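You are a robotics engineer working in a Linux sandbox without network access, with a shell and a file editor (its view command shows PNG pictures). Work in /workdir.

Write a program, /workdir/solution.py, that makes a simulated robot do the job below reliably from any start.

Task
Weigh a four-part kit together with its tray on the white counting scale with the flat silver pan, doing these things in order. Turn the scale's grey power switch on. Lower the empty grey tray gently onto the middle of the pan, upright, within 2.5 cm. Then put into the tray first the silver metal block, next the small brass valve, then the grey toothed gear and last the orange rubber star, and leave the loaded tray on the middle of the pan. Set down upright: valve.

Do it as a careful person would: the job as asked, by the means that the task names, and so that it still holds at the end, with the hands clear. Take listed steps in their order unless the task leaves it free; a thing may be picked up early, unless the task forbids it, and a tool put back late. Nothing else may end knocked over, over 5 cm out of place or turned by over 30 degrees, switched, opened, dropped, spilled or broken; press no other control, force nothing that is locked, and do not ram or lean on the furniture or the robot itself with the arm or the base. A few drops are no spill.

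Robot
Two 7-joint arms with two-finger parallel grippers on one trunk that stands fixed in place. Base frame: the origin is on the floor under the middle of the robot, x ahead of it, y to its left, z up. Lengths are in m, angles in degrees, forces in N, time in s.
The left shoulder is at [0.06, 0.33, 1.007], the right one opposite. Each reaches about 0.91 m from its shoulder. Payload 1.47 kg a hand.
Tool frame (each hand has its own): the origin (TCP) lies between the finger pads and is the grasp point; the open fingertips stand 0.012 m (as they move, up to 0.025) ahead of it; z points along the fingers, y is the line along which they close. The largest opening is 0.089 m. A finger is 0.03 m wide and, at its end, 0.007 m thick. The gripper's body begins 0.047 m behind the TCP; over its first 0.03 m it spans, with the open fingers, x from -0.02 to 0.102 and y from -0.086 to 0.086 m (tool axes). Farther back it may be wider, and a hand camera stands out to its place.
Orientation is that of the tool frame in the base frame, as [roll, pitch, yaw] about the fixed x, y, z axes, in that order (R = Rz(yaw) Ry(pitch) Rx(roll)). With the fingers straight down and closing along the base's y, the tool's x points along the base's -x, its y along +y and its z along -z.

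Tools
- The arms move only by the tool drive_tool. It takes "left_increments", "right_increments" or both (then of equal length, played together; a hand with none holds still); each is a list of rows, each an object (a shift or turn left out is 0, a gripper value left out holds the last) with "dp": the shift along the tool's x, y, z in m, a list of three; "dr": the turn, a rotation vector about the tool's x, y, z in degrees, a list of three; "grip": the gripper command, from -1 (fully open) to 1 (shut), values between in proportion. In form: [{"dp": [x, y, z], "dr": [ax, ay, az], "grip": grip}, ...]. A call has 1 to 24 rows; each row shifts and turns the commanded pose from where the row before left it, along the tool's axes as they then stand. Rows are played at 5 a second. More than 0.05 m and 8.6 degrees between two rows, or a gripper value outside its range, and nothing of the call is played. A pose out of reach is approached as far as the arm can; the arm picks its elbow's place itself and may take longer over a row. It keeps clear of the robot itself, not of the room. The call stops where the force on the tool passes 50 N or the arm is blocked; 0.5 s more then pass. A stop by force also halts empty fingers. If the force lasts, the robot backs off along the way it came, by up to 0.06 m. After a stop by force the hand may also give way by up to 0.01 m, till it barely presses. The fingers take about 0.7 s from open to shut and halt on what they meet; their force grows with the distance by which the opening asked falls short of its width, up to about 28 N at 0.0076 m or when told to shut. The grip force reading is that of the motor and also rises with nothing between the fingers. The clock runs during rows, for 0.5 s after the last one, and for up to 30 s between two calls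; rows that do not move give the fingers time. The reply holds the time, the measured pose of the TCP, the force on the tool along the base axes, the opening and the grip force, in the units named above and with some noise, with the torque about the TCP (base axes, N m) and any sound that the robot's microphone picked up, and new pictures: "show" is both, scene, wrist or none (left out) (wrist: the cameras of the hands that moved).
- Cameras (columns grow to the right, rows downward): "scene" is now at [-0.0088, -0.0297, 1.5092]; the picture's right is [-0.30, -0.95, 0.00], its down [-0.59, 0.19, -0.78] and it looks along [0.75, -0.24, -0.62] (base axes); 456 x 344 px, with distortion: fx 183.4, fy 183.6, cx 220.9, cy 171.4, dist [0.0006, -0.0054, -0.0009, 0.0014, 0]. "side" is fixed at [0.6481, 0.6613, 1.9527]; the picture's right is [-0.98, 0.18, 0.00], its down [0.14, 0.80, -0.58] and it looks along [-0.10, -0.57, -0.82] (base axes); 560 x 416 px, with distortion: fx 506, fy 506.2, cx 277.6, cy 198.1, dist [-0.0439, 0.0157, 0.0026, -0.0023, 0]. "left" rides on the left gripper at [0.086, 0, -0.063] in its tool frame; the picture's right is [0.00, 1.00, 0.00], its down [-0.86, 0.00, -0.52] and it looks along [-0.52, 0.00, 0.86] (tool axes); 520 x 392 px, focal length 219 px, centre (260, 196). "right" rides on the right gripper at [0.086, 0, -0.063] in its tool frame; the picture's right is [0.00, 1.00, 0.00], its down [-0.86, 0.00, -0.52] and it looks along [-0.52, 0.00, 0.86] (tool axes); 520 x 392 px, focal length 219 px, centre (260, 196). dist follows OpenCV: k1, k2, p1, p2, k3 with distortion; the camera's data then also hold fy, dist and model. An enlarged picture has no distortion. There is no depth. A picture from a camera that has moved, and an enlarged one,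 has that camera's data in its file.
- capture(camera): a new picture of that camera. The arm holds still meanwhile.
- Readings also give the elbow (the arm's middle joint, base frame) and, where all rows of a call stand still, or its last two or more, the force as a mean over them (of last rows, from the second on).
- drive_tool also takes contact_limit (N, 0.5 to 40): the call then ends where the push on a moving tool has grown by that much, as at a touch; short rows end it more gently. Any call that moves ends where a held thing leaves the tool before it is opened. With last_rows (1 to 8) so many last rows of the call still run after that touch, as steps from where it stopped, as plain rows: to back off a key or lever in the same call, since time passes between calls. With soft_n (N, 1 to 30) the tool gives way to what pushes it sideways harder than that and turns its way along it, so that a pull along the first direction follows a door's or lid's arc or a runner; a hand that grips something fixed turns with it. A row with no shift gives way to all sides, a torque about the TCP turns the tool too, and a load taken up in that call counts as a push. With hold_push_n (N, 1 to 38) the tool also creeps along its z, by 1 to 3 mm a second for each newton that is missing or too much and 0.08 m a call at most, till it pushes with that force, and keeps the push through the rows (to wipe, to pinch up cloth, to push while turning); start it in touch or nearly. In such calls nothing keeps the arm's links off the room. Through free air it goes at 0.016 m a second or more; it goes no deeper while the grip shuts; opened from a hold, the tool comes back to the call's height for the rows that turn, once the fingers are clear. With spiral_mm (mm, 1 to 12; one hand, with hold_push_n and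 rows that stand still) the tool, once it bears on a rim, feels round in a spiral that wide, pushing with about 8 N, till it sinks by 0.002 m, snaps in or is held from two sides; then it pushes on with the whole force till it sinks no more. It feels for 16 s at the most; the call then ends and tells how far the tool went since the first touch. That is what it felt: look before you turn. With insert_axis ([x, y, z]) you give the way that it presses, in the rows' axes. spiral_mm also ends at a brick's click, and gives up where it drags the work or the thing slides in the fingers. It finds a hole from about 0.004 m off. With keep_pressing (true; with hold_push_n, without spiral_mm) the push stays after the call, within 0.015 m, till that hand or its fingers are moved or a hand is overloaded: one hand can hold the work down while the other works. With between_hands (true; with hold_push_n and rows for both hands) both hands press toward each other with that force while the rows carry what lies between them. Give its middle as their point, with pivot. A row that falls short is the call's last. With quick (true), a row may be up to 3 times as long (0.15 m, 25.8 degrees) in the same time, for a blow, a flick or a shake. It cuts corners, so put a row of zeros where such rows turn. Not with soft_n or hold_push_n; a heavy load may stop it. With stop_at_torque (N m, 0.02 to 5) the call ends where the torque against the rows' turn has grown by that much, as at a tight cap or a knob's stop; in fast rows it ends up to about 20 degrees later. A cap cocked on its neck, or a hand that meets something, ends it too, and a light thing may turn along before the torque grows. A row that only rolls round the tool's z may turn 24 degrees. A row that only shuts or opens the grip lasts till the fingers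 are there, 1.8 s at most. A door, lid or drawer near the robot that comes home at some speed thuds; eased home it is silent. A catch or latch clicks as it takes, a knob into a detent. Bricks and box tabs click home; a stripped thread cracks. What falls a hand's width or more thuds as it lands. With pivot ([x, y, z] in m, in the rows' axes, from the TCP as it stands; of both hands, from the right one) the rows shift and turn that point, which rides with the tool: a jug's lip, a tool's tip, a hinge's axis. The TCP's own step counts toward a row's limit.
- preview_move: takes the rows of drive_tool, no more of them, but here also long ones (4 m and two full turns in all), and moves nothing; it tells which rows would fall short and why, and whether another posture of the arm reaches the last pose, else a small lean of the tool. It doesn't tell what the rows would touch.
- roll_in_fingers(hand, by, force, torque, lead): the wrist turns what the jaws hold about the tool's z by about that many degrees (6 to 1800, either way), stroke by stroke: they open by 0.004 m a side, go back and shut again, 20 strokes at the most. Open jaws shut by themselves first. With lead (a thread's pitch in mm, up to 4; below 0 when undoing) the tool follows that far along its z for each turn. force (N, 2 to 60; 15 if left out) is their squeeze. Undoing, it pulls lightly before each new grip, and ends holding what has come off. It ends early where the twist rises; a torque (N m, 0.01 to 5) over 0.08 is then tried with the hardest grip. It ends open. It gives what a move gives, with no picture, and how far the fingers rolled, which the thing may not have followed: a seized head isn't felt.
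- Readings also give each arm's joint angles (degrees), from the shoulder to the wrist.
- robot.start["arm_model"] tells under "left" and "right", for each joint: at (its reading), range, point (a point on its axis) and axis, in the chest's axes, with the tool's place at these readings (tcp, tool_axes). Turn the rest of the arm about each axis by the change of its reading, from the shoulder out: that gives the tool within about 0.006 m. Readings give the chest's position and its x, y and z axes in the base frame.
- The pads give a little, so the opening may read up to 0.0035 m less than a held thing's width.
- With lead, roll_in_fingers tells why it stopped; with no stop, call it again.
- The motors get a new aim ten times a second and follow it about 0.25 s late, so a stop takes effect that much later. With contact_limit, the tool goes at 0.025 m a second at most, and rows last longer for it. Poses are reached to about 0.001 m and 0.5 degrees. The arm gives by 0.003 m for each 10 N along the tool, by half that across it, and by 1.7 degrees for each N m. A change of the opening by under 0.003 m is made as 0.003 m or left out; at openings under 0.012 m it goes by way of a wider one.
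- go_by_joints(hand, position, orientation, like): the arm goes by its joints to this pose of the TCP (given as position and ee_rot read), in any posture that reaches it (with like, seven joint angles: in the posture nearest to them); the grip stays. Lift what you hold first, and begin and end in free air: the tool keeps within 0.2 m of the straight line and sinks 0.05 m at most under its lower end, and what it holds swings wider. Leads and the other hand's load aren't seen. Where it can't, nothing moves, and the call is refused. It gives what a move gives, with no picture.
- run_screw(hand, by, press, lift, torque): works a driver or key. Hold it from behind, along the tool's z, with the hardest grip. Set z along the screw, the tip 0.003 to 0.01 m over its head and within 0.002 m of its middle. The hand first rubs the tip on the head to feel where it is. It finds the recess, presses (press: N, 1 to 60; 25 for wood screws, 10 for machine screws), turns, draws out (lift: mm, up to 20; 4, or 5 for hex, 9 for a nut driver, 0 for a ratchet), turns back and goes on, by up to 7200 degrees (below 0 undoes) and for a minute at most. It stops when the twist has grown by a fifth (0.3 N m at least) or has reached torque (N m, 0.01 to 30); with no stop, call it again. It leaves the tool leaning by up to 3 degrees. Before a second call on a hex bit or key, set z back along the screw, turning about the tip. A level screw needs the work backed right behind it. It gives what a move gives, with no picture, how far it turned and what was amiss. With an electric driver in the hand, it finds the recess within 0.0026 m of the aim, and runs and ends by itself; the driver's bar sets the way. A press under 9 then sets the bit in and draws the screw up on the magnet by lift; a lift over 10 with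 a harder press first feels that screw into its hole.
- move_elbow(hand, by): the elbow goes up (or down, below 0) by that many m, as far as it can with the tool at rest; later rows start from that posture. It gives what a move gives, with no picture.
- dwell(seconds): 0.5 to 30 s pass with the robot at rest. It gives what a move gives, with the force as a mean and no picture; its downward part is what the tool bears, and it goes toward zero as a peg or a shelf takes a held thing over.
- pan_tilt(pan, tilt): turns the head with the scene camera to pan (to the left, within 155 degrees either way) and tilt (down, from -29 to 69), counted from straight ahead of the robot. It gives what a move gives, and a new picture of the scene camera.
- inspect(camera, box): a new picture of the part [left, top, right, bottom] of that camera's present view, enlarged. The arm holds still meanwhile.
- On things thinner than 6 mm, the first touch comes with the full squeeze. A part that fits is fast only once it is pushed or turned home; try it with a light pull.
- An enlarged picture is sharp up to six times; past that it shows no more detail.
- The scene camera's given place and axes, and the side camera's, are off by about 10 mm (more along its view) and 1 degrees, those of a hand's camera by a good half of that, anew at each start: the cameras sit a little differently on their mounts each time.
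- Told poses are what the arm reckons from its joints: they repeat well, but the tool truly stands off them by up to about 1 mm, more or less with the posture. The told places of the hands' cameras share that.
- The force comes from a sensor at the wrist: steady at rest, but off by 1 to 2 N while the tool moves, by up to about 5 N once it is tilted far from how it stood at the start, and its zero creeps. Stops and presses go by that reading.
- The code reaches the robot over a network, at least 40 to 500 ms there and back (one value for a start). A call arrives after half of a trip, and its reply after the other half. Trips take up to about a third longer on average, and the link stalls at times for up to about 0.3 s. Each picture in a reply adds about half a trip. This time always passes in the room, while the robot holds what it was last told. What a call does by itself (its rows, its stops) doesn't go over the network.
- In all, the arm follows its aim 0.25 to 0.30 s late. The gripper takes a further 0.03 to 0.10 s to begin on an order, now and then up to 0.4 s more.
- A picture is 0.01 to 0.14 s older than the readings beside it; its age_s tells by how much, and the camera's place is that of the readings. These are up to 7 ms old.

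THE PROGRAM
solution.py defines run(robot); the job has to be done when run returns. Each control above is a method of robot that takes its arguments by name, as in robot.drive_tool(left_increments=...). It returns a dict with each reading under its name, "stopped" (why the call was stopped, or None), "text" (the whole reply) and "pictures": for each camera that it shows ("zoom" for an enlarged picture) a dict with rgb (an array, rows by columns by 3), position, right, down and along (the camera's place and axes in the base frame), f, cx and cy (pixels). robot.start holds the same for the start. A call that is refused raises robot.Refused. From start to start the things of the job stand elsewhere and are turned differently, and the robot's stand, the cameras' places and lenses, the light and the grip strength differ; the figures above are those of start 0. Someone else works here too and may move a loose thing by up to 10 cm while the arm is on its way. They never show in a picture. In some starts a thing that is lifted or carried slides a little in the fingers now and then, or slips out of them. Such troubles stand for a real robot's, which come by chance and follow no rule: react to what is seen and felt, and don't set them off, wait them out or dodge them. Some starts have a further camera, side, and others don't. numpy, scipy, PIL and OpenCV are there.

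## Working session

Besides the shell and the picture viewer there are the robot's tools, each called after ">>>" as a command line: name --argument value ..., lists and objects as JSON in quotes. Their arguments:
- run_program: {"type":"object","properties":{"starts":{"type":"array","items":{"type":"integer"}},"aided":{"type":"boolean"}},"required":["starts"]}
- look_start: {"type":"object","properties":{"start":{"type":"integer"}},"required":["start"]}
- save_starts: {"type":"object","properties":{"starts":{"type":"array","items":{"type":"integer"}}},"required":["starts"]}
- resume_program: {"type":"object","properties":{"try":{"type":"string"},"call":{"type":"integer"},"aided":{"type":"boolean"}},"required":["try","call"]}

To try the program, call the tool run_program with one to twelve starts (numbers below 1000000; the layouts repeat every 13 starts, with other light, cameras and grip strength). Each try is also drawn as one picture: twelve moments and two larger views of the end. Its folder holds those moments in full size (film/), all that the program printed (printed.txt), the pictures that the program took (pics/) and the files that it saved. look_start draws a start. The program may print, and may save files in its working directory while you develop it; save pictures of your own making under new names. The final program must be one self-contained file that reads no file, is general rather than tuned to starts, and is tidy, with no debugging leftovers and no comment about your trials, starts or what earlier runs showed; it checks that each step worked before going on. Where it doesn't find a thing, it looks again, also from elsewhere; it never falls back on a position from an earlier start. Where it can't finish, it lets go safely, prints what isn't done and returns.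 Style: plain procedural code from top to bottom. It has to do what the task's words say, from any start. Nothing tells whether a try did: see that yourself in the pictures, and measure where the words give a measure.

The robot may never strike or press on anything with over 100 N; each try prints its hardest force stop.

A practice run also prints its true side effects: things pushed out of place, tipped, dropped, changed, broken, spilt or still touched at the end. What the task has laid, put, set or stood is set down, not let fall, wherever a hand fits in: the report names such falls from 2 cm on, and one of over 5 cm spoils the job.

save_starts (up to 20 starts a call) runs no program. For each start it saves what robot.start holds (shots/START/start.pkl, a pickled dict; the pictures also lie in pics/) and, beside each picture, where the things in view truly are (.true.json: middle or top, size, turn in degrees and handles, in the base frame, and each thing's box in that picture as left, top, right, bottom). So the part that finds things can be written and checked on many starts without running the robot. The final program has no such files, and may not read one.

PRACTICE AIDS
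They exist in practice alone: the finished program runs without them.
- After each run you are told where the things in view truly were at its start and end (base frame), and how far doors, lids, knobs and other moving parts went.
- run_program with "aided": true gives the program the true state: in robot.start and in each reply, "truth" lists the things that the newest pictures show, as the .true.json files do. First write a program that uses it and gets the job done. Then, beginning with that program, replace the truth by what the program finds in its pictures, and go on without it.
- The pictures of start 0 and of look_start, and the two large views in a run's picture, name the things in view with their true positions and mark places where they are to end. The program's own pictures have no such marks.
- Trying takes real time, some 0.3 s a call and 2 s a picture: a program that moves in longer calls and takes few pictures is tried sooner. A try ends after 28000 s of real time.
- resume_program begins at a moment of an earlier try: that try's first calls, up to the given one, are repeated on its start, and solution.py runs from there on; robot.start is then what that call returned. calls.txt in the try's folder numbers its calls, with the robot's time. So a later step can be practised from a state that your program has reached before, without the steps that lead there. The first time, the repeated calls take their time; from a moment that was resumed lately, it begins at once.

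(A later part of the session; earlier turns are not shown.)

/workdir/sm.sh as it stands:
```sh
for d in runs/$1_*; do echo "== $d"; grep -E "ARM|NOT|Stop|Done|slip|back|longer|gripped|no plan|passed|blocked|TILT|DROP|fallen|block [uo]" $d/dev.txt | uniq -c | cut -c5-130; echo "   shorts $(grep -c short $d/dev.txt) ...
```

```bash
cd /workdir; sh sm.sh 038 | grep -v go_by_joints | cut -c1-130 | head -90
```

```text
== runs/038_start156
  1 the star slipped out
  1    see 535.4 star 3 1.80  -0,0,0/-18 TILT 180 1s
  1    see 557.9 star 1 2.46  -0,2,0/-19 TILT 180 0s
  1    see 606.8 star 3 2.20  0,0,1/-18 TILT 180 0s
  1 Done: the scale is on and the loaded tray is on the middle of its pan.
   shorts 0
== runs/038_start157
  1 Done: the scale is on and the loaded tray is on the middle of its pan.
   shorts 0
== runs/038_start158
  1 Done: the scale is on and the loaded tray is on the middle of its pan.
   shorts 0
== runs/038_start159
  2 the block slipped out
  1 the valve slipped out
  1 Done: the scale is on and the loaded tray is on the middle of its pan.
   shorts 0
== runs/038_start160
  1 Done: the scale is on and the loaded tray is on the middle of its pan.
   shorts 0
== runs/038_start161
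  1 Done: the scale is on and the loaded tray is on the middle of its pan.
   shorts 0
== runs/038_start162
  1 Done: the scale is on and the loaded tray is on the middle of its pan.
   shorts 0
== runs/038_start163
  1 the tray could not be gripped where it was
  1 Done: the scale is on and the loaded tray is on the middle of its pan.
   shorts 11
== runs/038_start164
  1 Done: the scale is on and the loaded tray is on the middle of its pan.
   shorts 0
== runs/038_start165
  1 the tray could not be gripped where it was
  1 Done: the scale is on and the loaded tray is on the middle of its pan.
   shorts 0
== runs/038_start166
  1 Done: the scale is on and the loaded tray is on the middle of its pan.
   shorts 0
== runs/038_start168
  1 the valve could not be gripped where it was
  1 the gear slipped out
  1 the star slipped out
  1 Done: the scale is on and the loaded tray is on the middle of its pan.
   shorts 0
```

```bash
cd /workdir && cat build.sh && sh build.sh && wc -l solution.py && awk 'length>110' solution.py | head && sed -n 1,330p solution.py
```

```text
cd /workdir; python3 - "$1" <<'P'
import glob,sys
core='\n\n\n'.join(open(f).read().strip('\n') for f in sorted(glob.glob('src/[1-9]*.py')))+'\n'
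open('core.py','w').write(core)
open('solution.py','w').write(core+(open(sys.argv[1]).read() if sys.argv[1] else ''))
P
python3 -c "import solution" && wc -l solution.py
1386 solution.py
1386 solution.py
"""Weigh a four-part kit with its tray on the counting scale.

Lengths are in m and angles in degrees. Things are found by matching their outlines in the hand
cameras' pictures, and every move is checked against simple solids of what was found.
"""
import itertools
from collections import namedtuple
from contextlib import suppress
from functools import partial

import cv2
import numpy as np
from scipy.optimize import least_squares
from scipy.spatial.transform import Rotation

HANDS = ("left", "right")
MACHINES = ("scale", "tester")
KIT = ("block", "valve", "gear", "star")
SHOULDER = {"left": np.array([0.06, 0.33, 1.007]), "right": np.array([0.06, -0.33, 1.007])}
AT_REST = np.array([-50, -30, 0, 108, 0, 47, 0])    # the joint angles of a parked arm
UP = np.array([0.0, 0.0, 1.0])
BENCH = 0.8             # height of the work top
TRAVEL = BENCH + 0.22   # lowest height of a hand on its way
PAN = 0.126             # top of the pan above the bench
TRAY_FLOOR = 0.004
WIDEST = 0.0887         # the gripper's largest opening
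LET_GO = 0.01           # how much wider the fingers open to let go
HOVER = 0.075           # how far over a grip or a goal the hand stops for a last look

# How the tool may stand to a thing: its lean, and how far off their middle the pads take it.
STANCES = ([(lean, 0) for lean in range(-24, 49, 8)]
           + [(lean, -0.008) for lean in (16, 24, 32, 40)] + [(-16, 0.008), (-24, 0.008)])
RIGHTING_STANCES = ((0, -30), (180, 58))    # the yaw and lean from which it can swing by a right angle

Place = namedtuple("Place", "shape at yaw")     # `at` is the middle of the thing's foot
Sighting = namedtuple("Sighting", "score place")
Grip = namedtuple("Grip", "yaws width low high offset stances cost becomes base",
                  defaults=[(0, 0), STANCES, 0, None, None])
Plan = namedtuple("Plan", "cost hand grip opening pick put goal")

now = {}            # the newest readings
world = {}          # the Place of each thing as it was last seen
set_down = set()    # the things that have been set down at their goal
missed = []         # the feet at which a close view has failed to show a thing
failed = []         # the plans that could not be carried out


class Trouble(Exception):
    """A step of the job cannot be finished."""


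# ---------------------------------------------------------------- what the things are like

def turn(axis, angle):
    return Rotation.from_euler(axis, angle, degrees=True).as_matrix()


def rectangle(half_x, half_y, x=0.0, y=0.0):
    return np.array([(1, 1), (-1, 1), (-1, -1), (1, -1)]) * (half_x, half_y) + (x, y)


def wheel(count, corners):
    """An outline made of `count` repeats of corners given as (angle, radius)."""
    angle, radius = np.array([(360 * k / count + a, r) for k in range(count) for a, r in corners]).T
    return radius[:, None] * np.column_stack([np.cos(np.radians(angle)), np.sin(np.radians(angle))])


def circle(radius, x=0.0, y=0.0):
    return wheel(24, [(0, radius)]) + (x, y)


def raised(line, height):
    return np.column_stack([line, np.full(len(line), height)])


def lattice(xs, ys, zs):
    return np.array(list(itertools.product(xs, ys, zs)), float)


def cuboid(length, width, height, least, *marks):
    """The block as it lies on one of its faces."""
    return dict(solids=[(0, 0, length / 2, width / 2, 0, height)], deck=(length / 2, width / 2, height),
                outlines=[(height, rectangle(length / 2 - 0.0005, width / 2 - 0.0005), *marks)],
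                repeat=360 if marks else 180, least=least,
                grips=[Grip((0, 180), width, height - 0.036, height),
                       Grip((90, 270), length, height - 0.036, height)])


def tipped(name, spin, tilt, width, least, edges=None):
    """A part turned by `spin` about its own axis and then tipped toward x. Its edges are cut into
    nearly level pieces, and it is gripped across the way that it leans."""
    shape, tip = SHAPES[name], turn("y", tilt) @ turn("z", spin)
    bodies = []
    for x, y, half_x, half_y, radius, top in shape["solids"]:
        rim = circle(radius, x, y) if radius else rectangle(half_x, half_y, x, y)
        bodies.append(np.vstack([raised(rim, 0), raised(rim, top)]) @ tip.T)
    foot = np.r_[bodies[0].mean(0)[:2], bodies[0][:, 2].min()]
    solids = [(*body.mean(0)[:2], *np.ptp(body, axis=0)[:2] / 2, 0, body[:, 2].max())
              for body in [body - foot for body in bodies]]
    height, *lines = shape["outlines"][0]
    pieces = []
    for edge in edges or [raised(np.vstack([line, line[0]]), height) for line in lines]:
        for start, end in zip(edge, edge[1:]):
            cuts = np.linspace(start, end, int(np.linalg.norm(end - start) / 0.004) + 2) @ tip.T - foot
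            pieces += zip(cuts, cuts[1:])
    pieces = np.array(pieces)
    heights = pieces[..., 2].mean(1)
    bands = ((heights - heights.min()) / 0.006).astype(int)
    top = solids[0][-1]
    return dict(solids=solids, colour=shape.get("colour"), repeat=360, least=least,
                outlines=[(heights[bands == k].mean(), *pieces[bands == k, :, :2]) for k in set(bands)],
                grips=[Grip((yaw,), width, max(0.003, top / 2 - 0.014), top) for yaw in (0, 180)])


def on_its_rim(name, thickness, width, least):
    """A flat part that stands on two of its teeth. It may also be gripped by its faces."""
    outline = SHAPES[name]["outlines"][0][1] @ turn("z", -30)[:2, :2]
    upper = outline[outline[:, 0] < 0.005]
    faces = (SHAPES[name]["solids"][0][-1] + np.array([-thickness, thickness])) / 2
    edges = [raised(upper, z) for z in faces] + [lattice([x], [y], faces) for x, y in upper]
    shape = tipped(name, 0, 90, width, least, edges)
    return dict(shape, repeat=180, grips=shape["grips"] + [Grip((90, 270), thickness, width - 0.02, width)])


ANY_YAW = tuple(range(0, 360, 10))
TEETH = wheel(18, [(-7, 0.0243), (-2.8, 0.0298), (2.8, 0.0298), (7, 0.0243)])

# solids: upright prisms (x, y, half length, half width, added radius, top).
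# deck: a level top that other things may lie on (half length, half width, height).
# outlines: level edges (height, closed lines). repeat: the turn after which they look the same.
# least: how well they must fit a picture. colour: what must show at the first of them.
# grips: the tool's yaws, the width held and the heights between which the pads may bear.
SHAPES = {
    "scale": dict(
        solids=[(0, 0, 0.132, 0.15, 0.01, 0.11), (0, 0, 0.119, 0.139, 0, PAN),
                (-0.147, 0.005, 0.01, 0.011, 0, 0.052), (-0.147, -0.055, 0.01, 0.011, 0, 0.052),
                (-0.157, 0.103, 0.015, 0.015, 0, 0.059)],
        outlines=[(PAN, rectangle(0.119, 0.139))]
        + [(0.003, rectangle(0.0115, 0.0105, x, y)) for x in (-0.1035, 0.1035) for y in (-0.1705, 0.1705)],
        deck=(0.14, 0.16, PAN), repeat=180, least=0.16),
    "tester": dict(
        solids=[(0.01, 0, 0.15, 0.19, 0, 0.116), (0, 0, 0.042, 0.165, 0, 0.35),
                (0, 0, 0.01, 0.01, 0.055, 0.46), (-0.15, 0.075, 0.02, 0.05, 0, 0.06)],
        outlines=[(0.114, rectangle(0.07, 0.09))]
        + [(0.003, rectangle(0.0115, 0.0105, x, -0.2005)) for x in (-0.1075, 0.1265)],
        deck=(0.15, 0.19, 0.112), repeat=360, least=0.09),
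    "silencer": dict(
        solids=[(0, 0, 0.038, 0.052, 0.01, 0.053), (-0.0145, 0.0305, 0, 0, 0.01, 0.063)],
        outlines=[(0.027, rectangle(0.047, 0.0615)), (0.062, circle(0.0065, -0.0145, 0.0305)),
                  (0.053, rectangle(0.028, 0.0175, 0, -0.024))], repeat=360, least=0.22),
    "tray": dict(
        solids=[(x, 0, 0.002, 0.08, 0, 0.04) for x in (-0.098, 0.098)]
        + [(0, y, 0.1, 0.004, 0, 0.04) for y in (-0.08, 0.08)],
        outlines=[(0.04, rectangle(0.1, 0.083), rectangle(0.096, 0.076))],
        deck=(0.096, 0.076, TRAY_FLOOR), repeat=180, least=0.32,
        grips=[Grip((yaw,), 0.004, 0.009, 0.04, (x, 0)) for x in (-0.098, 0.098) for yaw in (90, 270)]
        + [Grip((yaw,), 0.004, 0.009, 0.04, (0, y)) for y in (-0.078, 0.078) for yaw in (0, 180)]),
    "block": cuboid(0.07, 0.05, 0.045, 0.42, circle(0.004, -0.027, 0.017), circle(0.004, 0.027, 0.017)),
    "valve": dict(
        solids=[(0, 0, 0, 0, 0.0165, 0.04), (0, 0, 0, 0, 0.019, 0.014), (0, 0, 0, 0, 0.008, 0.058)],
        outlines=[(0.04, circle(0.0147)), (0.056, circle(0.0076))], colour="brass", repeat=0, least=0.33,
        grips=[Grip(ANY_YAW, 0.032, 0.016, 0.04)]),
    "gear": dict(
        solids=[(0, 0, 0, 0, 0.03, 0.018)], outlines=[(0.012, TEETH), (0.018, circle(0.0135))],
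        deck=(0.02, 0.02, 0.018), repeat=20, least=0.21, grips=[Grip(ANY_YAW, 0.059, 0.0025, 0.012)]),
    "star": dict(
        solids=[(0, 0, 0, 0, 0.022, 0.014)],
        outlines=[(0.014, wheel(6, [(-19, 0.011), (-9, 0.022), (9, 0.022), (19, 0.011)]))],
        colour="red", repeat=60, least=0.28,
        grips=[Grip(tuple(y + d for y in range(0, 360, 60) for d in (-10, 0, 10)), 0.041, 0.0025, 0.014)]),
}

# The edges that a tipped valve turns upward: of its six-sided foot, its body, its stem and its cap.
HALF_FOOT, HALF_RIM = wheel(6, [(90, 0.019)])[:4], circle(1.0)[6:19:2]
VALVE_EDGES = ([raised(HALF_FOOT, z) for z in (0, 0.014)]
               + [lattice([x], [y], [0, 0.014]) for x, y in HALF_FOOT]
               + [raised(r * HALF_RIM, z) for r, z in ((0.0152, 0.0175), (0.0147, 0.04), (0.0076, 0.0555))]
               + [lattice([0], [y], [0.018, 0.038]) for y in (-0.0158, 0.0158)]
               + [lattice([0], [y], [0.042, 0.053]) for y in (-0.003, 0.003)])

# How a part may lie after it has slipped out of the fingers. Where it is tipped, its top is toward x.
ASKEW = {
    "block upside down": cuboid(0.07, 0.05, 0.045, 0.56),
    "block on its side": cuboid(0.045, 0.07, 0.05, 0.56),
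    "block on its end": cuboid(0.045, 0.05, 0.07, 0.56),
    "fallen valve": tipped("valve", 0, 90, 0.032, 0.22, VALVE_EDGES),
    "gear upside down": dict(SHAPES["gear"], outlines=[(0.018, TEETH)],
                             grips=[Grip(ANY_YAW, 0.059, 0.0025, 0.018)]),
    "gear on its rim": on_its_rim("gear", 0.012, 0.059, 0.17),
    "star on its rim": on_its_rim("star", 0.014, 0.044, 0.2),
    **{f"block leaning {tilt} {spin}": tipped("block", spin, tilt, 0.07 if spin % 180 else 0.05, 0.42)
       for tilt in (12, 24, 36) for spin in (0, 90, 180, 270)},
    **{f"valve leaning {tilt}": tipped("valve", 0, tilt, 0.032, 0.19, VALVE_EDGES) for tilt in (70, 50, 30)},
    **{f"gear leaning {tilt}": tipped("gear", 0, tilt, 0.059, 0.16) for tilt in (12, 22, 32, 42)},
    **{f"star leaning {tilt} {spin}": tipped("star", spin, tilt, 0.041, 0.34)
       for tilt in (15, 30, 45, 60) for spin in (0, 30)},
}
SHAPES.update(ASKEW)
LIKELY_WAYS = {"block": ["block upside down", "block on its side", "block on its end"],
               "valve": ["fallen valve"], "gear": ["gear upside down"]}

# A fallen valve may also be taken by its ends, or off square so that the pads swing it round.
ASKEW["fallen valve"]["grips"] += (
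    [Grip((yaw,), 0.052, 0.004, 0.033, (0.008, 0), cost=3) for yaw in (90, 270)]
    + [Grip((yaw, yaw - 27, yaw + 27), 0.044, 0.004, 0.033, cost=6) for yaw in (0, 180)])


def add_righting(shape, becomes, base, width, offset, yaws=(0,)):
    """Adds grips with the hand leant so far that it can turn the part by a right angle toward
    upright. `base` is the point that then becomes the middle of its foot."""
    SHAPES[shape]["grips"] += [
        Grip(tuple(side + yaw for yaw in yaws), width, 0.004, SHAPES[shape]["solids"][0][-1], (offset, 0),
             [(lean, 0), (lean + 8, 0)], 0, becomes, base) for side, lean in RIGHTING_STANCES]


add_righting("block upside down", "block on its end", (-0.035, 0, 0.0225), 0.05, 0, (0, 180))
add_righting("block on its side", "block", (-0.0225, 0, 0.025), 0.07, 0.005)
add_righting("block on its end", "block", (-0.0225, 0, 0.035), 0.05, 0.005)
add_righting("fallen valve", "valve", (-0.02, 0, 0.0165), 0.032, 0.014)
add_righting("gear upside down", "gear on its rim", (-0.03, 0, 0.012), 0.059, 0, ANY_YAW)
add_righting("gear on its rim", "gear", (-0.006, 0, 0.03), 0.059, 0.016)
add_righting("star on its rim", "star", (-0.007, 0, 0.0205), 0.044, 0.015)

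# Patches of the work place in the scale's frame as (colour, weight, points): the scale's top and
# panel, the pad and panel of the tester beside it, the bench top, and the gap before its edge.
WORK_PLACE = [("white", 2, lattice(np.linspace(-0.12, 0.12, 7), np.linspace(-0.14, 0.14, 7), [0.12])),
              ("blue", 1, lattice([-0.141], np.linspace(-0.12, 0.06, 5), np.linspace(0.025, 0.09, 5))),
              ("red", 1, lattice(np.linspace(-0.02, 0.1, 5), np.linspace(0.58, 0.74, 5), [0.114])),
              ("blue", 1, lattice([-0.101], np.linspace(0.55, 0.8, 5), np.linspace(0.025, 0.09, 5))),
              ("teal", 1, lattice(np.linspace(-0.12, 0.08, 5), np.linspace(0.19, 0.44, 5), [0])),
              ("teal", 1, lattice(np.linspace(-0.225, -0.16, 6), np.linspace(-0.1, 0.8, 8), [0])),
              ("teal", -1, lattice(np.linspace(-0.36, -0.27, 6), np.linspace(-0.1, 0.8, 8), [0]))]
TESTER = (0.04, 0.66, 0)        # about where the tester's pad is
OPEN_BENCH = (-0.1, 0.31, 0)    # the middle of the room between the two machines

# The power switch in the scale's frame: where its axis meets the front panel, and its blade.
SWITCH = np.array([-0.142, 0.103, 0.043])
BLADE = Grip((0, 180), 0.012, 0.011, 0.03)
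OFF, ON = -45, 45
SWITCH_OPENING = 0.028
SWITCH_STANCES = ((180, 60), (180, 67), (180, 50), (0, -41), (0, -33), (0, -25))     # yaw and lean

# Where in the tray each part goes by preference, along the scale's axes: the tall ones at the back.
TRAY_SPOTS = {"block": (0.042, -0.046), "valve": (0.048, 0.046), "gear": (-0.026, 0.04),
              "star": (-0.036, -0.042)}


def wrap(angle, period=360):
    return (angle + period / 2) % period - period / 2


def heading(vector):
    return np.degrees(np.arctan2(vector[..., 1], vector[..., 0]))


def on(place, local):
    """Points given in a thing's own frame, in the base frame."""
    return place.at + np.asarray(local, float) @ turn("z", place.yaw).T


def within(place, points):
    """Points given in the base frame, in a thing's own frame."""
    return (points - place.at) @ turn("z", place.yaw)


def distance_to(points, places):
    """How far each point is from the nearest solid. The solids reach down without end, so a
    point that is clear of them can be reached from straight above."""
    nearest = np.ones(points.shape[:-1], np.float32)
    for place in places:
        local = within(place, points.reshape(-1, 3)).astype(np.float32).T
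        for x, y, half_x, half_y, radius, top in SHAPES[place.shape]["solids"]:
            dx, dy, dz = abs(local[0] - x) - half_x, abs(local[1] - y) - half_y, local[2] - top
            side = np.hypot(dx.clip(0), dy.clip(0)) + np.maximum(dx, dy).clip(None, 0) - radius
            gap = np.hypot(side.clip(0), dz.clip(0)) + np.maximum(side, dz).clip(None, 0)
            nearest = np.minimum(nearest, gap.reshape(nearest.shape))
    return nearest


def top_of(place):
    return place.at[2] + max(solid[-1] for solid in SHAPES[place.shape]["solids"])


def others(name=None):
    return [place for key, place in world.items() if key != name]


def higher_than(height, places):
    return [place for place in places if top_of(place) > height + 0.003]


# ---------------------------------------------------------------- the hand and the arm

def tool_axes(yaw, lean=0.0):
    """Fingers down with the camera's side toward `yaw`, then leant so that they point that way."""
    return turn("z", yaw) @ turn("y", -lean) @ np.diag([1.0, -1.0, -1.0])


def fingertip(opening):
    """How far the fingertips stand ahead of the TCP; they swing on links as they close."""
    return np.sqrt(0.055 ** 2 - (opening / 2 - 0.0089) ** 2) - 0.03


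def hand_points(opening):
    """Points on the gripper's skin, in the tool frame."""
    tip, half = fingertip(opening), opening / 2
    across = np.linspace(-0.016, 0.016, 5)
    knuckle = np.linspace((half + 0.018, tip - 0.04), (0.053 + 0.37 * opening, tip - 0.071), 5)
    one_side = [lattice(across, [half, half + 0.007], [tip]),
                lattice(across[::2], [half + 0.013], tip - np.array([0.01, 0.02, 0.03, 0.04])),
                lattice(across[::4], [half], tip - np.array([0.012, 0.025, 0.04])),
                [(x, y, z) for x in (-0.007, 0.007) for y, z in knuckle]]
    for z in np.linspace(-0.047, -0.15, 6):
        thick = np.interp(-z, (0.047, 0.15), (0.023, 0.038))
        one_side += [lattice([-thick, thick], [0.008, 0.025, 0.042], [z]), lattice([0], [0.052], [z])]
    one_side += [lattice([0], [0.008, 0.028], [-0.047]),
                 lattice([-0.057], [0.015], [-0.08, -0.1, -0.125]),
                 [(x, 0.014, z) for x, z in ((0.078, -0.076), (0.095, -0.061), (0.108, -0.083))]]
    points = np.vstack(one_side)
    return np.vstack([points, points * (1, -1, 1)])


def arm_line(hand, at, axes):
    """The wrist's joint centre, and points along the wrist and the forearm with the elbow up."""
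    z = axes[..., 2]
    neck = at - 0.247 * z
    inward = SHOULDER[hand] + 0.25 * UP - neck
    inward = inward - z * (inward * z).sum(-1, keepdims=True)
    wrist = neck + 0.076 * inward / np.linalg.norm(inward, axis=-1, keepdims=True)
    elbow = (wrist + SHOULDER[hand]) / 2 + 0.1 * UP
```

```bash
cd /workdir && sed -n 330,720p solution.py
```

```text
    elbow = (wrist + SHOULDER[hand]) / 2 + 0.1 * UP
    line = [at - 0.19 * z, neck] + [wrist + k * (elbow - wrist) for k in (0, 0.2, 0.4, 0.6)]
    return wrist, np.stack(line, -2)


def stretch(hand, at, axes):
    return np.linalg.norm(arm_line(hand, at, axes)[0] - SHOULDER[hand], axis=-1)


def in_reach(hand, at, axes, shortest=0.22):
    """A quick estimate; the robot's own preview has the last word."""
    length = stretch(hand, at, axes)
    return (length > shortest) & (length < 0.638) & (abs(twist(hand, at, axes)) < 160)


def twist(hand, at, axes):
    """The tool's yaw counted from the arm's direction, which is about what the last joint reads."""
    yaw = np.arctan2(axes[..., 1, 0] + axes[..., 0, 1], axes[..., 0, 0] - axes[..., 1, 1])
    return wrap(np.degrees(yaw) - heading(at - SHOULDER[hand]))


def clearance(hand, at, axes, points, places):
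    """The least gap between the things and the arm with these tool points, for each pose."""
    gap = distance_to(at[..., None, :] + points @ np.swapaxes(axes, -1, -2), places).min(-1)
    thickness = np.array([0.042, 0.046, 0.06, 0.06, 0.06, 0.06])
    return np.minimum(gap, (distance_to(arm_line(hand, at, axes)[1], places) - thickness).min(-1))


# ---------------------------------------------------------------- moving

def ask(robot, control, **arguments):
    reply = getattr(robot, control)(**arguments)
    now.update(reply)
    return reply


def pose(hand):
    return np.array(now[hand + "_position"]), turn("xyz", now[hand + "_ee_rot"])


def opening_of(hand):
    return now[hand + "_opening"]


def joints_of(hand):
    return now[hand + "_joint angles"]


def is_near(hand, goal):
    at, axes = pose(hand)
    return np.linalg.norm(at - goal[0]) < 0.01 and Rotation.from_matrix(axes.T @ goal[1]).magnitude() < 0.15


def spin_between(axes, next_axes):
    return Rotation.from_matrix(axes.T @ next_axes).as_rotvec(degrees=True)


def divided(start, poses, step, swing):
    """The straight lines from start through the poses, in steps no longer than these."""
    way = []
    for (at, axes), (next_at, next_axes) in zip([start] + poses, poses):
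        spin = spin_between(axes, next_axes)
        count = int(max(np.linalg.norm(next_at - at) / step, np.linalg.norm(spin) / swing)) + 1
        shares = np.arange(1, count + 1)[:, None] / count
        turns = Rotation.from_rotvec(shares * spin, degrees=True).as_matrix()
        way += zip(at + shares * (next_at - at), axes @ turns)
    return way


def rows_through(hand, poses, step, swing):
    way = divided(pose(hand), poses, step, swing)
    return [{"dp": ((next_at - at) @ axes).tolist(), "dr": spin_between(axes, next_axes).tolist()}
            for (at, axes), (next_at, next_axes) in zip([pose(hand)] + way, way)]


def drive(robot, hand, poses, step=0.045, swing=8.0, **options):
    """Goes through the poses in straight lines; where the arm falls short, the elbow is moved to
    free its joints. Returns why the last pose wasn't reached, or None."""
    way, nudges = divided(pose(hand), poses, step, swing), [0.2, -0.04, -0.04]
    while way:
        part, way = way[:20], way[20:]
        rows = rows_through(hand, part, 0.049, 8.5) + [{"dp": [0, 0, 0]}] * 2
        if ask(robot, "drive_tool", **{hand + "_increments": rows}, **options)["stopped"]:
            return now["stopped"]
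        if not is_near(hand, part[-1]):
            at, axes = pose(hand)
            misses = [np.linalg.norm(p - at) + np.linalg.norm(spin_between(axes, a)) / 200 for p, a in part]
            if not nudges or min(misses) > 0.06:
                return "the arm fell short"
            ask(robot, "move_elbow", hand=hand, by=nudges.pop(0))
            way = part[np.argmin(misses):] + way
    return None


def shift(robot, hand, by, step=0.02, **options):
    at, axes = pose(hand)
    return drive(robot, hand, [(at + by, axes)], step, **options)


def set_fingers(robot, hand, opening):
    command = float(np.clip(1 - 2 * opening / WIDEST, -1, 1))
    ask(robot, "drive_tool", **{hand + "_increments": [{"grip": command}] * 2})


def playable(robot, hand, poses):
    """Whether the arm can follow these poses from where it is."""
    rows = rows_through(hand, poses, 2.0, 100.0)
    try:
        return "fall short" not in robot.preview_move(**{hand + "_increments": rows})["text"]
    except robot.Refused:
        return False


def between(hand, start, goal, count):
    """Poses on the straight line to the goal, turning the way round that the last joint allows."""
    ends = []
    for at, axes in (start, goal):
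        angle = twist(hand, at, axes)
        if np.allclose(axes, pose(hand)[1]) and np.allclose(at[:2], pose(hand)[0][:2]):
            joint = joints_of(hand)[6] * (1 if hand == "left" else -1)
            angle = joint + wrap(angle - joint)
        yaw = angle + heading(at - SHOULDER[hand])
        tilt = Rotation.from_matrix(tool_axes(yaw).T @ axes).as_rotvec()
        ends.append(np.r_[at, yaw, tilt])
    return [(p[:3], tool_axes(p[3]) @ Rotation.from_rotvec(p[4:]).as_matrix())
            for p in np.linspace(*ends, count + 1)[1:]]


def climb(hand, start, height=TRAVEL):
    """Poses from start straight up to the height, drawing in where the arm would be too short."""
    (at, axes), poses = start, [start]
    for z in np.arange(at[2], height, 0.025):
        at = np.r_[at[:2], min(z + 0.025, height)]
        while stretch(hand, at, axes) > 0.636:
            at = at + 0.004 * (SHOULDER[hand] - at) * (1, 1, 0)
        poses.append((at, axes))
    return poses


def straightened(poses):
    """The same way without the poses that lie on a straight line between their neighbours."""
    bends = [b for a, b, c in zip(poses, poses[1:], poses[2:])
             if np.linalg.norm(np.cross(b[0] - a[0], c[0] - b[0])) > 1e-5]
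    return bends + poses[-1:]


def route(hand, start, goal, points, places, lowest=TRAVEL):
    """Poses from start up, across and down to the goal, going higher or drawing in toward the
    robot where something is in the way. None if there is no such way."""
    def gaps(poses, places):
        return clearance(hand, *map(np.array, zip(*poses)), points, places)

    tall = higher_than(TRAVEL, places)
    for pull, height in itertools.product((0, 0.2, 0.4), np.arange(lowest, TRAVEL + 0.07, 0.02)):
        up, down = climb(hand, start, height), climb(hand, goal, height)
        at, axes = between(hand, up[-1], down[-1], 2)[0]
        via = (at + pull * (SHOULDER[hand] - at) * (1, 1, 0), axes)
        across = between(hand, up[-1], via, 12) + between(hand, via, down[-1], 12)
        if (all(0.21 < stretch(hand, *step) < 0.645 for step in across)
                and gaps(across, places).min() > min(0.022, gaps([up[-1], down[-1]], tall).min() - 0.002)
                and all(g.min() > min(0.01, g[0] - 0.002) for g in (gaps(up, places), gaps(down, places)))):
            return straightened(up) + across[5::6] + straightened(down[::-1])
    return None


def way_to(hand, goal):
    return route(hand, pose(hand), goal, hand_points(WIDEST), others())


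def is_flipped(hand):
    return joints_of(hand)[5] < -40


def is_wound_up(hand):
    return is_flipped(hand) or (np.abs(joints_of(hand)[:5:2]) > (135, 110, 115)).any()


def pose_at(hand, joints):
    """The tool's pose at these joint angles, by the robot's model of its arm."""
    model = now["arm_model"][hand]
    at, axes = np.array(model["tcp"]), np.transpose(model["tool_axes"])
    for k in range(6, -1, -1):
        spin = Rotation.from_rotvec((joints[k] - model["at"][k]) * np.array(model["axis"][k]), degrees=True)
        at, axes = model["point"][k] + spin.apply(at - model["point"][k]), spin.as_matrix() @ axes
    return at + now["chest position"], axes


def take_posture(robot, hand, joints):
    at, axes = pose_at(hand, joints)
    with suppress(robot.Refused):
        ask(robot, "go_by_joints", hand=hand, position=at.tolist(), like=joints.tolist(),
            orientation=Rotation.from_matrix(axes).as_euler("xyz", degrees=True).tolist())


def unwind(robot, hand):
    """Takes the arm to rest by its joints, in short steps, if the tool stays high and clear in that."""
    postures = np.linspace(joints_of(hand), AT_REST, 9)
    at, axes = map(np.array, zip(*[pose_at(hand, joints) for joints in postures]))
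    stays_high = (at[:, 2] > np.linspace(at[0, 2], at[-1, 2], 9) - 0.03).all()
    if stays_high and clearance(hand, at[1:], axes[1:], hand_points(WIDEST), others()).min() > 0.06:
        for joints in postures[1:]:
            take_posture(robot, hand, joints)


def park(robot, hand):
    """Takes the hand out to its own side, higher than anything on the bench, with the arm unwound."""
    rest = pose_at(hand, AT_REST)
    if is_flipped(hand):
        unwind(robot, hand)
    if not is_near(hand, rest):
        drive(robot, hand, way_to(hand, rest) or climb(hand, pose(hand)))
        ask(robot, "move_elbow", hand=hand, by=0.2)
    if is_wound_up(hand) and is_near(hand, rest):
        take_posture(robot, hand, AT_REST)
    if is_wound_up(hand) or not is_near(hand, rest):
        unwind(robot, hand)


def ease_arm(robot, hand):
    """Brings the elbow back up, from where the arm moves on most freely."""
    ask(robot, "move_elbow", hand=hand, by=0.2)
    if is_wound_up(hand):
        park(robot, hand)


def make_way_for(robot, hand):
    park(robot, "right" if hand == "left" else "left")


# ---------------------------------------------------------------- pictures

CAMERA = np.array([0.086, 0.0, -0.063])     # a hand camera's place in the tool frame
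GAZE = np.array([-0.38, 0.0, 0.925])        # the middle of what it sees past the fingers
mounts = {}                                 # each hand camera's measured shift and turn


def as_view(picture, camera):
    """A picture with its camera's data and a mask of where it shows the room, not the hand."""
    view = dict(camera=camera, rgb=picture["rgb"], position=np.array(picture["position"]),
                axes=np.column_stack([picture[key] for key in ("right", "down", "along")]),
                lens=np.array([[picture["f"], 0, picture["cx"] - 0.5],
                               [0, picture.get("fy", picture["f"]), picture["cy"] - 0.5], [0, 0, 1]]),
                mask=np.ones(picture["rgb"].shape[:2], np.uint8))
    if "dist" in picture:
        view["rgb"] = cv2.undistort(view["rgb"], view["lens"], np.array(picture["dist"]))
    if camera in HANDS:
        at, axes = pose(camera)
        points = hand_points(opening_of(camera))
        x, y, z = points.T
        points = points[(z > -0.065) & (x < 0.03) & (abs(y) >= opening_of(camera) / 2)]
        for side in (1, -1):
            pixels = project(view, at + points[side * points[:, 1] > 0] @ axes.T)
            cv2.fillConvexPoly(view["mask"], cv2.convexHull(pixels.astype(np.int32)), 0)
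        view["mask"][-30:] = 0
        view["mask"] = cv2.erode(view["mask"], np.ones((21, 21), np.uint8))
    return view


def camera_pose(view, mount=None):
    mount = mounts.get(view["camera"], np.zeros(6)) if mount is None else mount
    return (view["position"] + view["axes"] @ mount[:3],
            view["axes"] @ Rotation.from_rotvec(mount[3:]).as_matrix())


def project(view, points):
    position, axes = camera_pose(view)
    pixels = (points - position) @ axes @ view["lens"].T
    return pixels[..., :2] / pixels[..., 2:].clip(1e-3)


def sampled(view, image, points):
    """The image's values where the view shows these points, and 0 where it doesn't."""
    x, y = np.moveaxis(project(view, points).round().clip(-1, image.shape[::-1]).astype(int), -1, 0)
    return np.pad(image * view["mask"], (0, 1))[y, x]


def flattened(view, corner, across, down, size):
    """The picture redrawn on a plane, pixel (i, j) at corner + i * across + j * down, and a mask
    of where it is seen."""
    position, axes = camera_pose(view)
    to_picture = view["lens"] @ axes.T @ np.column_stack([across, down, corner - position])
    image = cv2.warpPerspective(view["rgb"], to_picture, size, flags=cv2.WARP_INVERSE_MAP | cv2.INTER_CUBIC,
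                                borderMode=cv2.BORDER_REPLICATE)
    seen = cv2.warpPerspective(view["mask"], to_picture, size, flags=cv2.WARP_INVERSE_MAP)
    depth = to_picture[2, 0] * np.arange(size[0]) + to_picture[2, 1] * np.arange(size[1])[:, None]
    return image, (seen > 0) & (depth + to_picture[2, 2] > 0.02)


def photograph(robot, camera):
    return as_view(ask(robot, "capture", camera=camera)["pictures"][camera], camera)


def look_at(robot, hand, target, eye, yaw):
    """A view of the target from as near to `eye` and `yaw` as the hand can go, or None."""
    inward = (SHOULDER[hand] - eye) * (1, 1, 0) / np.linalg.norm((SHOULDER[hand] - eye)[:2])
    options = lattice(np.arange(-0.12, 0.36, 0.04), np.arange(-120, 121, 20), np.arange(0, 71, 10))
    eyes = eye + options[:, :1] * inward
    axes = tool_axes(yaw + options[:, 1], options[:, 2])
    at = eyes - axes @ CAMERA
    sight = (target - eyes) / np.linalg.norm(target - eyes, axis=1, keepdims=True)
    askew = np.degrees(np.arccos(((axes @ GAZE) * sight).sum(1).clip(-1, 1)))
    cost = abs(options[:, 0]) / 0.04 + abs(options[:, 1]) / 30 + (askew / 12) ** 2 + (options[:, 2] / 45) ** 4
    usable = (askew < 30) & in_reach(hand, at, axes, 0.31) & (at[:, 2] > BENCH + 0.09)
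    usable &= clearance(hand, at, axes, hand_points(WIDEST), others()) > 0.04
    if usable.any():
        make_way_for(robot, hand)
    for k in [k for k in np.argsort(cost) if usable[k]][:12]:
        way = way_to(hand, (at[k], axes[k]))
        if way and playable(robot, hand, way):
            drive(robot, hand, way)
            view = photograph(robot, hand)
            ease_arm(robot, hand)
            return view
    return None


def landmarks(view):
    """Rays to the corners and marks in a view, in the camera's axes, and their descriptions."""
    position, axes = camera_pose(view)
    corner, steps = np.r_[position[:2] - 0.4, BENCH + 0.02], 0.0008 * np.eye(3)[:2]
    image, seen = flattened(view, corner, *steps, (1000, 1000))
    sift = cv2.SIFT_create(1200, contrastThreshold=0.02, enable_precise_upscale=True)
    found = sift.detect(image, cv2.erode(seen.astype(np.uint8), np.ones((11, 11), np.uint8)))
    upright = {p.pt: cv2.KeyPoint(*p.pt, p.size, 0, p.response, p.octave) for p in found if p.size < 12}
    found, descriptions = sift.compute(image, list(upright.values()))
    rays = (corner + np.array([p.pt for p in found]).reshape(-1, 2) @ steps - position) @ axes
    return rays / np.linalg.norm(rays, axis=1, keepdims=True), descriptions


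def calibrate(views):
    """Measures how the hand cameras truly sit: rays to the same mark must meet. False if the
    views share too few marks for that."""
    marks = [landmarks(view) for view in views]
    pairs, rays = [], []
    for i, j in itertools.combinations(range(len(views)), 2):
        apart = np.linalg.norm(views[i]["position"] - views[j]["position"])
        if 0.03 < apart < 0.5 and min(len(marks[i][0]), len(marks[j][0])) > 1:
            for best, second in cv2.BFMatcher().knnMatch(marks[i][1], marks[j][1], k=2):
                if best.distance < 0.75 * second.distance:
                    pairs.append((i, j))
                    rays.append((marks[i][0][best.queryIdx], marks[j][0][best.trainIdx]))
    if len(pairs) < 100:
        return False
    pairs, rays = np.array(pairs), np.array(rays)

    def misses(values, keep):
        mount = dict(zip(HANDS, values.reshape(2, 6)))
        positions, axes = map(np.array, zip(*[camera_pose(v, mount[v["camera"]]) for v in views]))
        a, b = np.einsum("nkij,nkj->kni", axes[pairs[keep]], rays[keep])
        base = positions[pairs[keep, 1]] - positions[pairs[keep, 0]]
        spread = np.sqrt((np.cross(a, base) ** 2 + np.cross(b, base) ** 2).sum(1))
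        return (np.cross(a, b) * base).sum(1) / spread

    values = np.zeros(12)
    for limit in (0.04, 0.015, 0.005):
        keep = abs(misses(values, slice(None))) < limit
        values = least_squares(lambda v: np.r_[misses(v, keep), 0.1 * v], values, loss="cauchy",
                               f_scale=limit / 4, x_scale=0.01).x
    mounts.update(zip(HANDS, values.reshape(2, 6)))
    return True


# ---------------------------------------------------------------- finding things

def colour_share(view, colour, points):
    """The share of each row of points at which the picture shows this colour."""
    red, green, blue = cv2.split(cv2.blur(view["rgb"], (3, 3)).astype(np.float32) + 10)
    bright = np.maximum(0.85 * green, 1.15 * np.median(green[view["mask"] > 0]))
    shown = {"white": (np.minimum(red, blue) > bright) & (red < 1.2 * green),
             "teal": (green > 1.2 * red) & (blue > 1.12 * red) & (blue < 1.15 * green),
             "blue": (blue > 1.25 * green) & (blue > 1.5 * red),
             "red": red > 1.35 * green,
             "brass": (np.minimum(red, green) > 1.2 * blue) & (red > green) & (red < 1.45 * green)}[colour]
    return sampled(view, shown, points).mean(-1)


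def rough_scale(views):
    """The scale's place to a few centimetres, from the colours of the whole work place."""
    best, spread = np.array([0.55, 0, 0]), np.array([0.55, 0.85, 90])
    for counts in ((29, 43, 37), (9, 9, 9), (9, 9, 9)):
        trials = best + spread * lattice(*[np.linspace(-1, 1, count) for count in counts])
        feet, scores = trials * (1, 1, 0) + BENCH * UP, np.zeros(len(trials))
        for colour, weight, points in WORK_PLACE:
            points = feet[:, None] + points @ turn("z", -trials[:, 2])
            scores += weight * np.mean([colour_share(view, colour, points) for view in views], 0)
        best, spread = trials[scores.argmax()], 2.8 * spread / (np.array(counts) - 1)
    return Sighting(scores.max() / 2.6, Place("scale", feet[scores.argmax()], best[2]))


def edge_field(view, corner, step, size):
    """The edges of a picture redrawn on a level plane, as their doubled direction with a length
```

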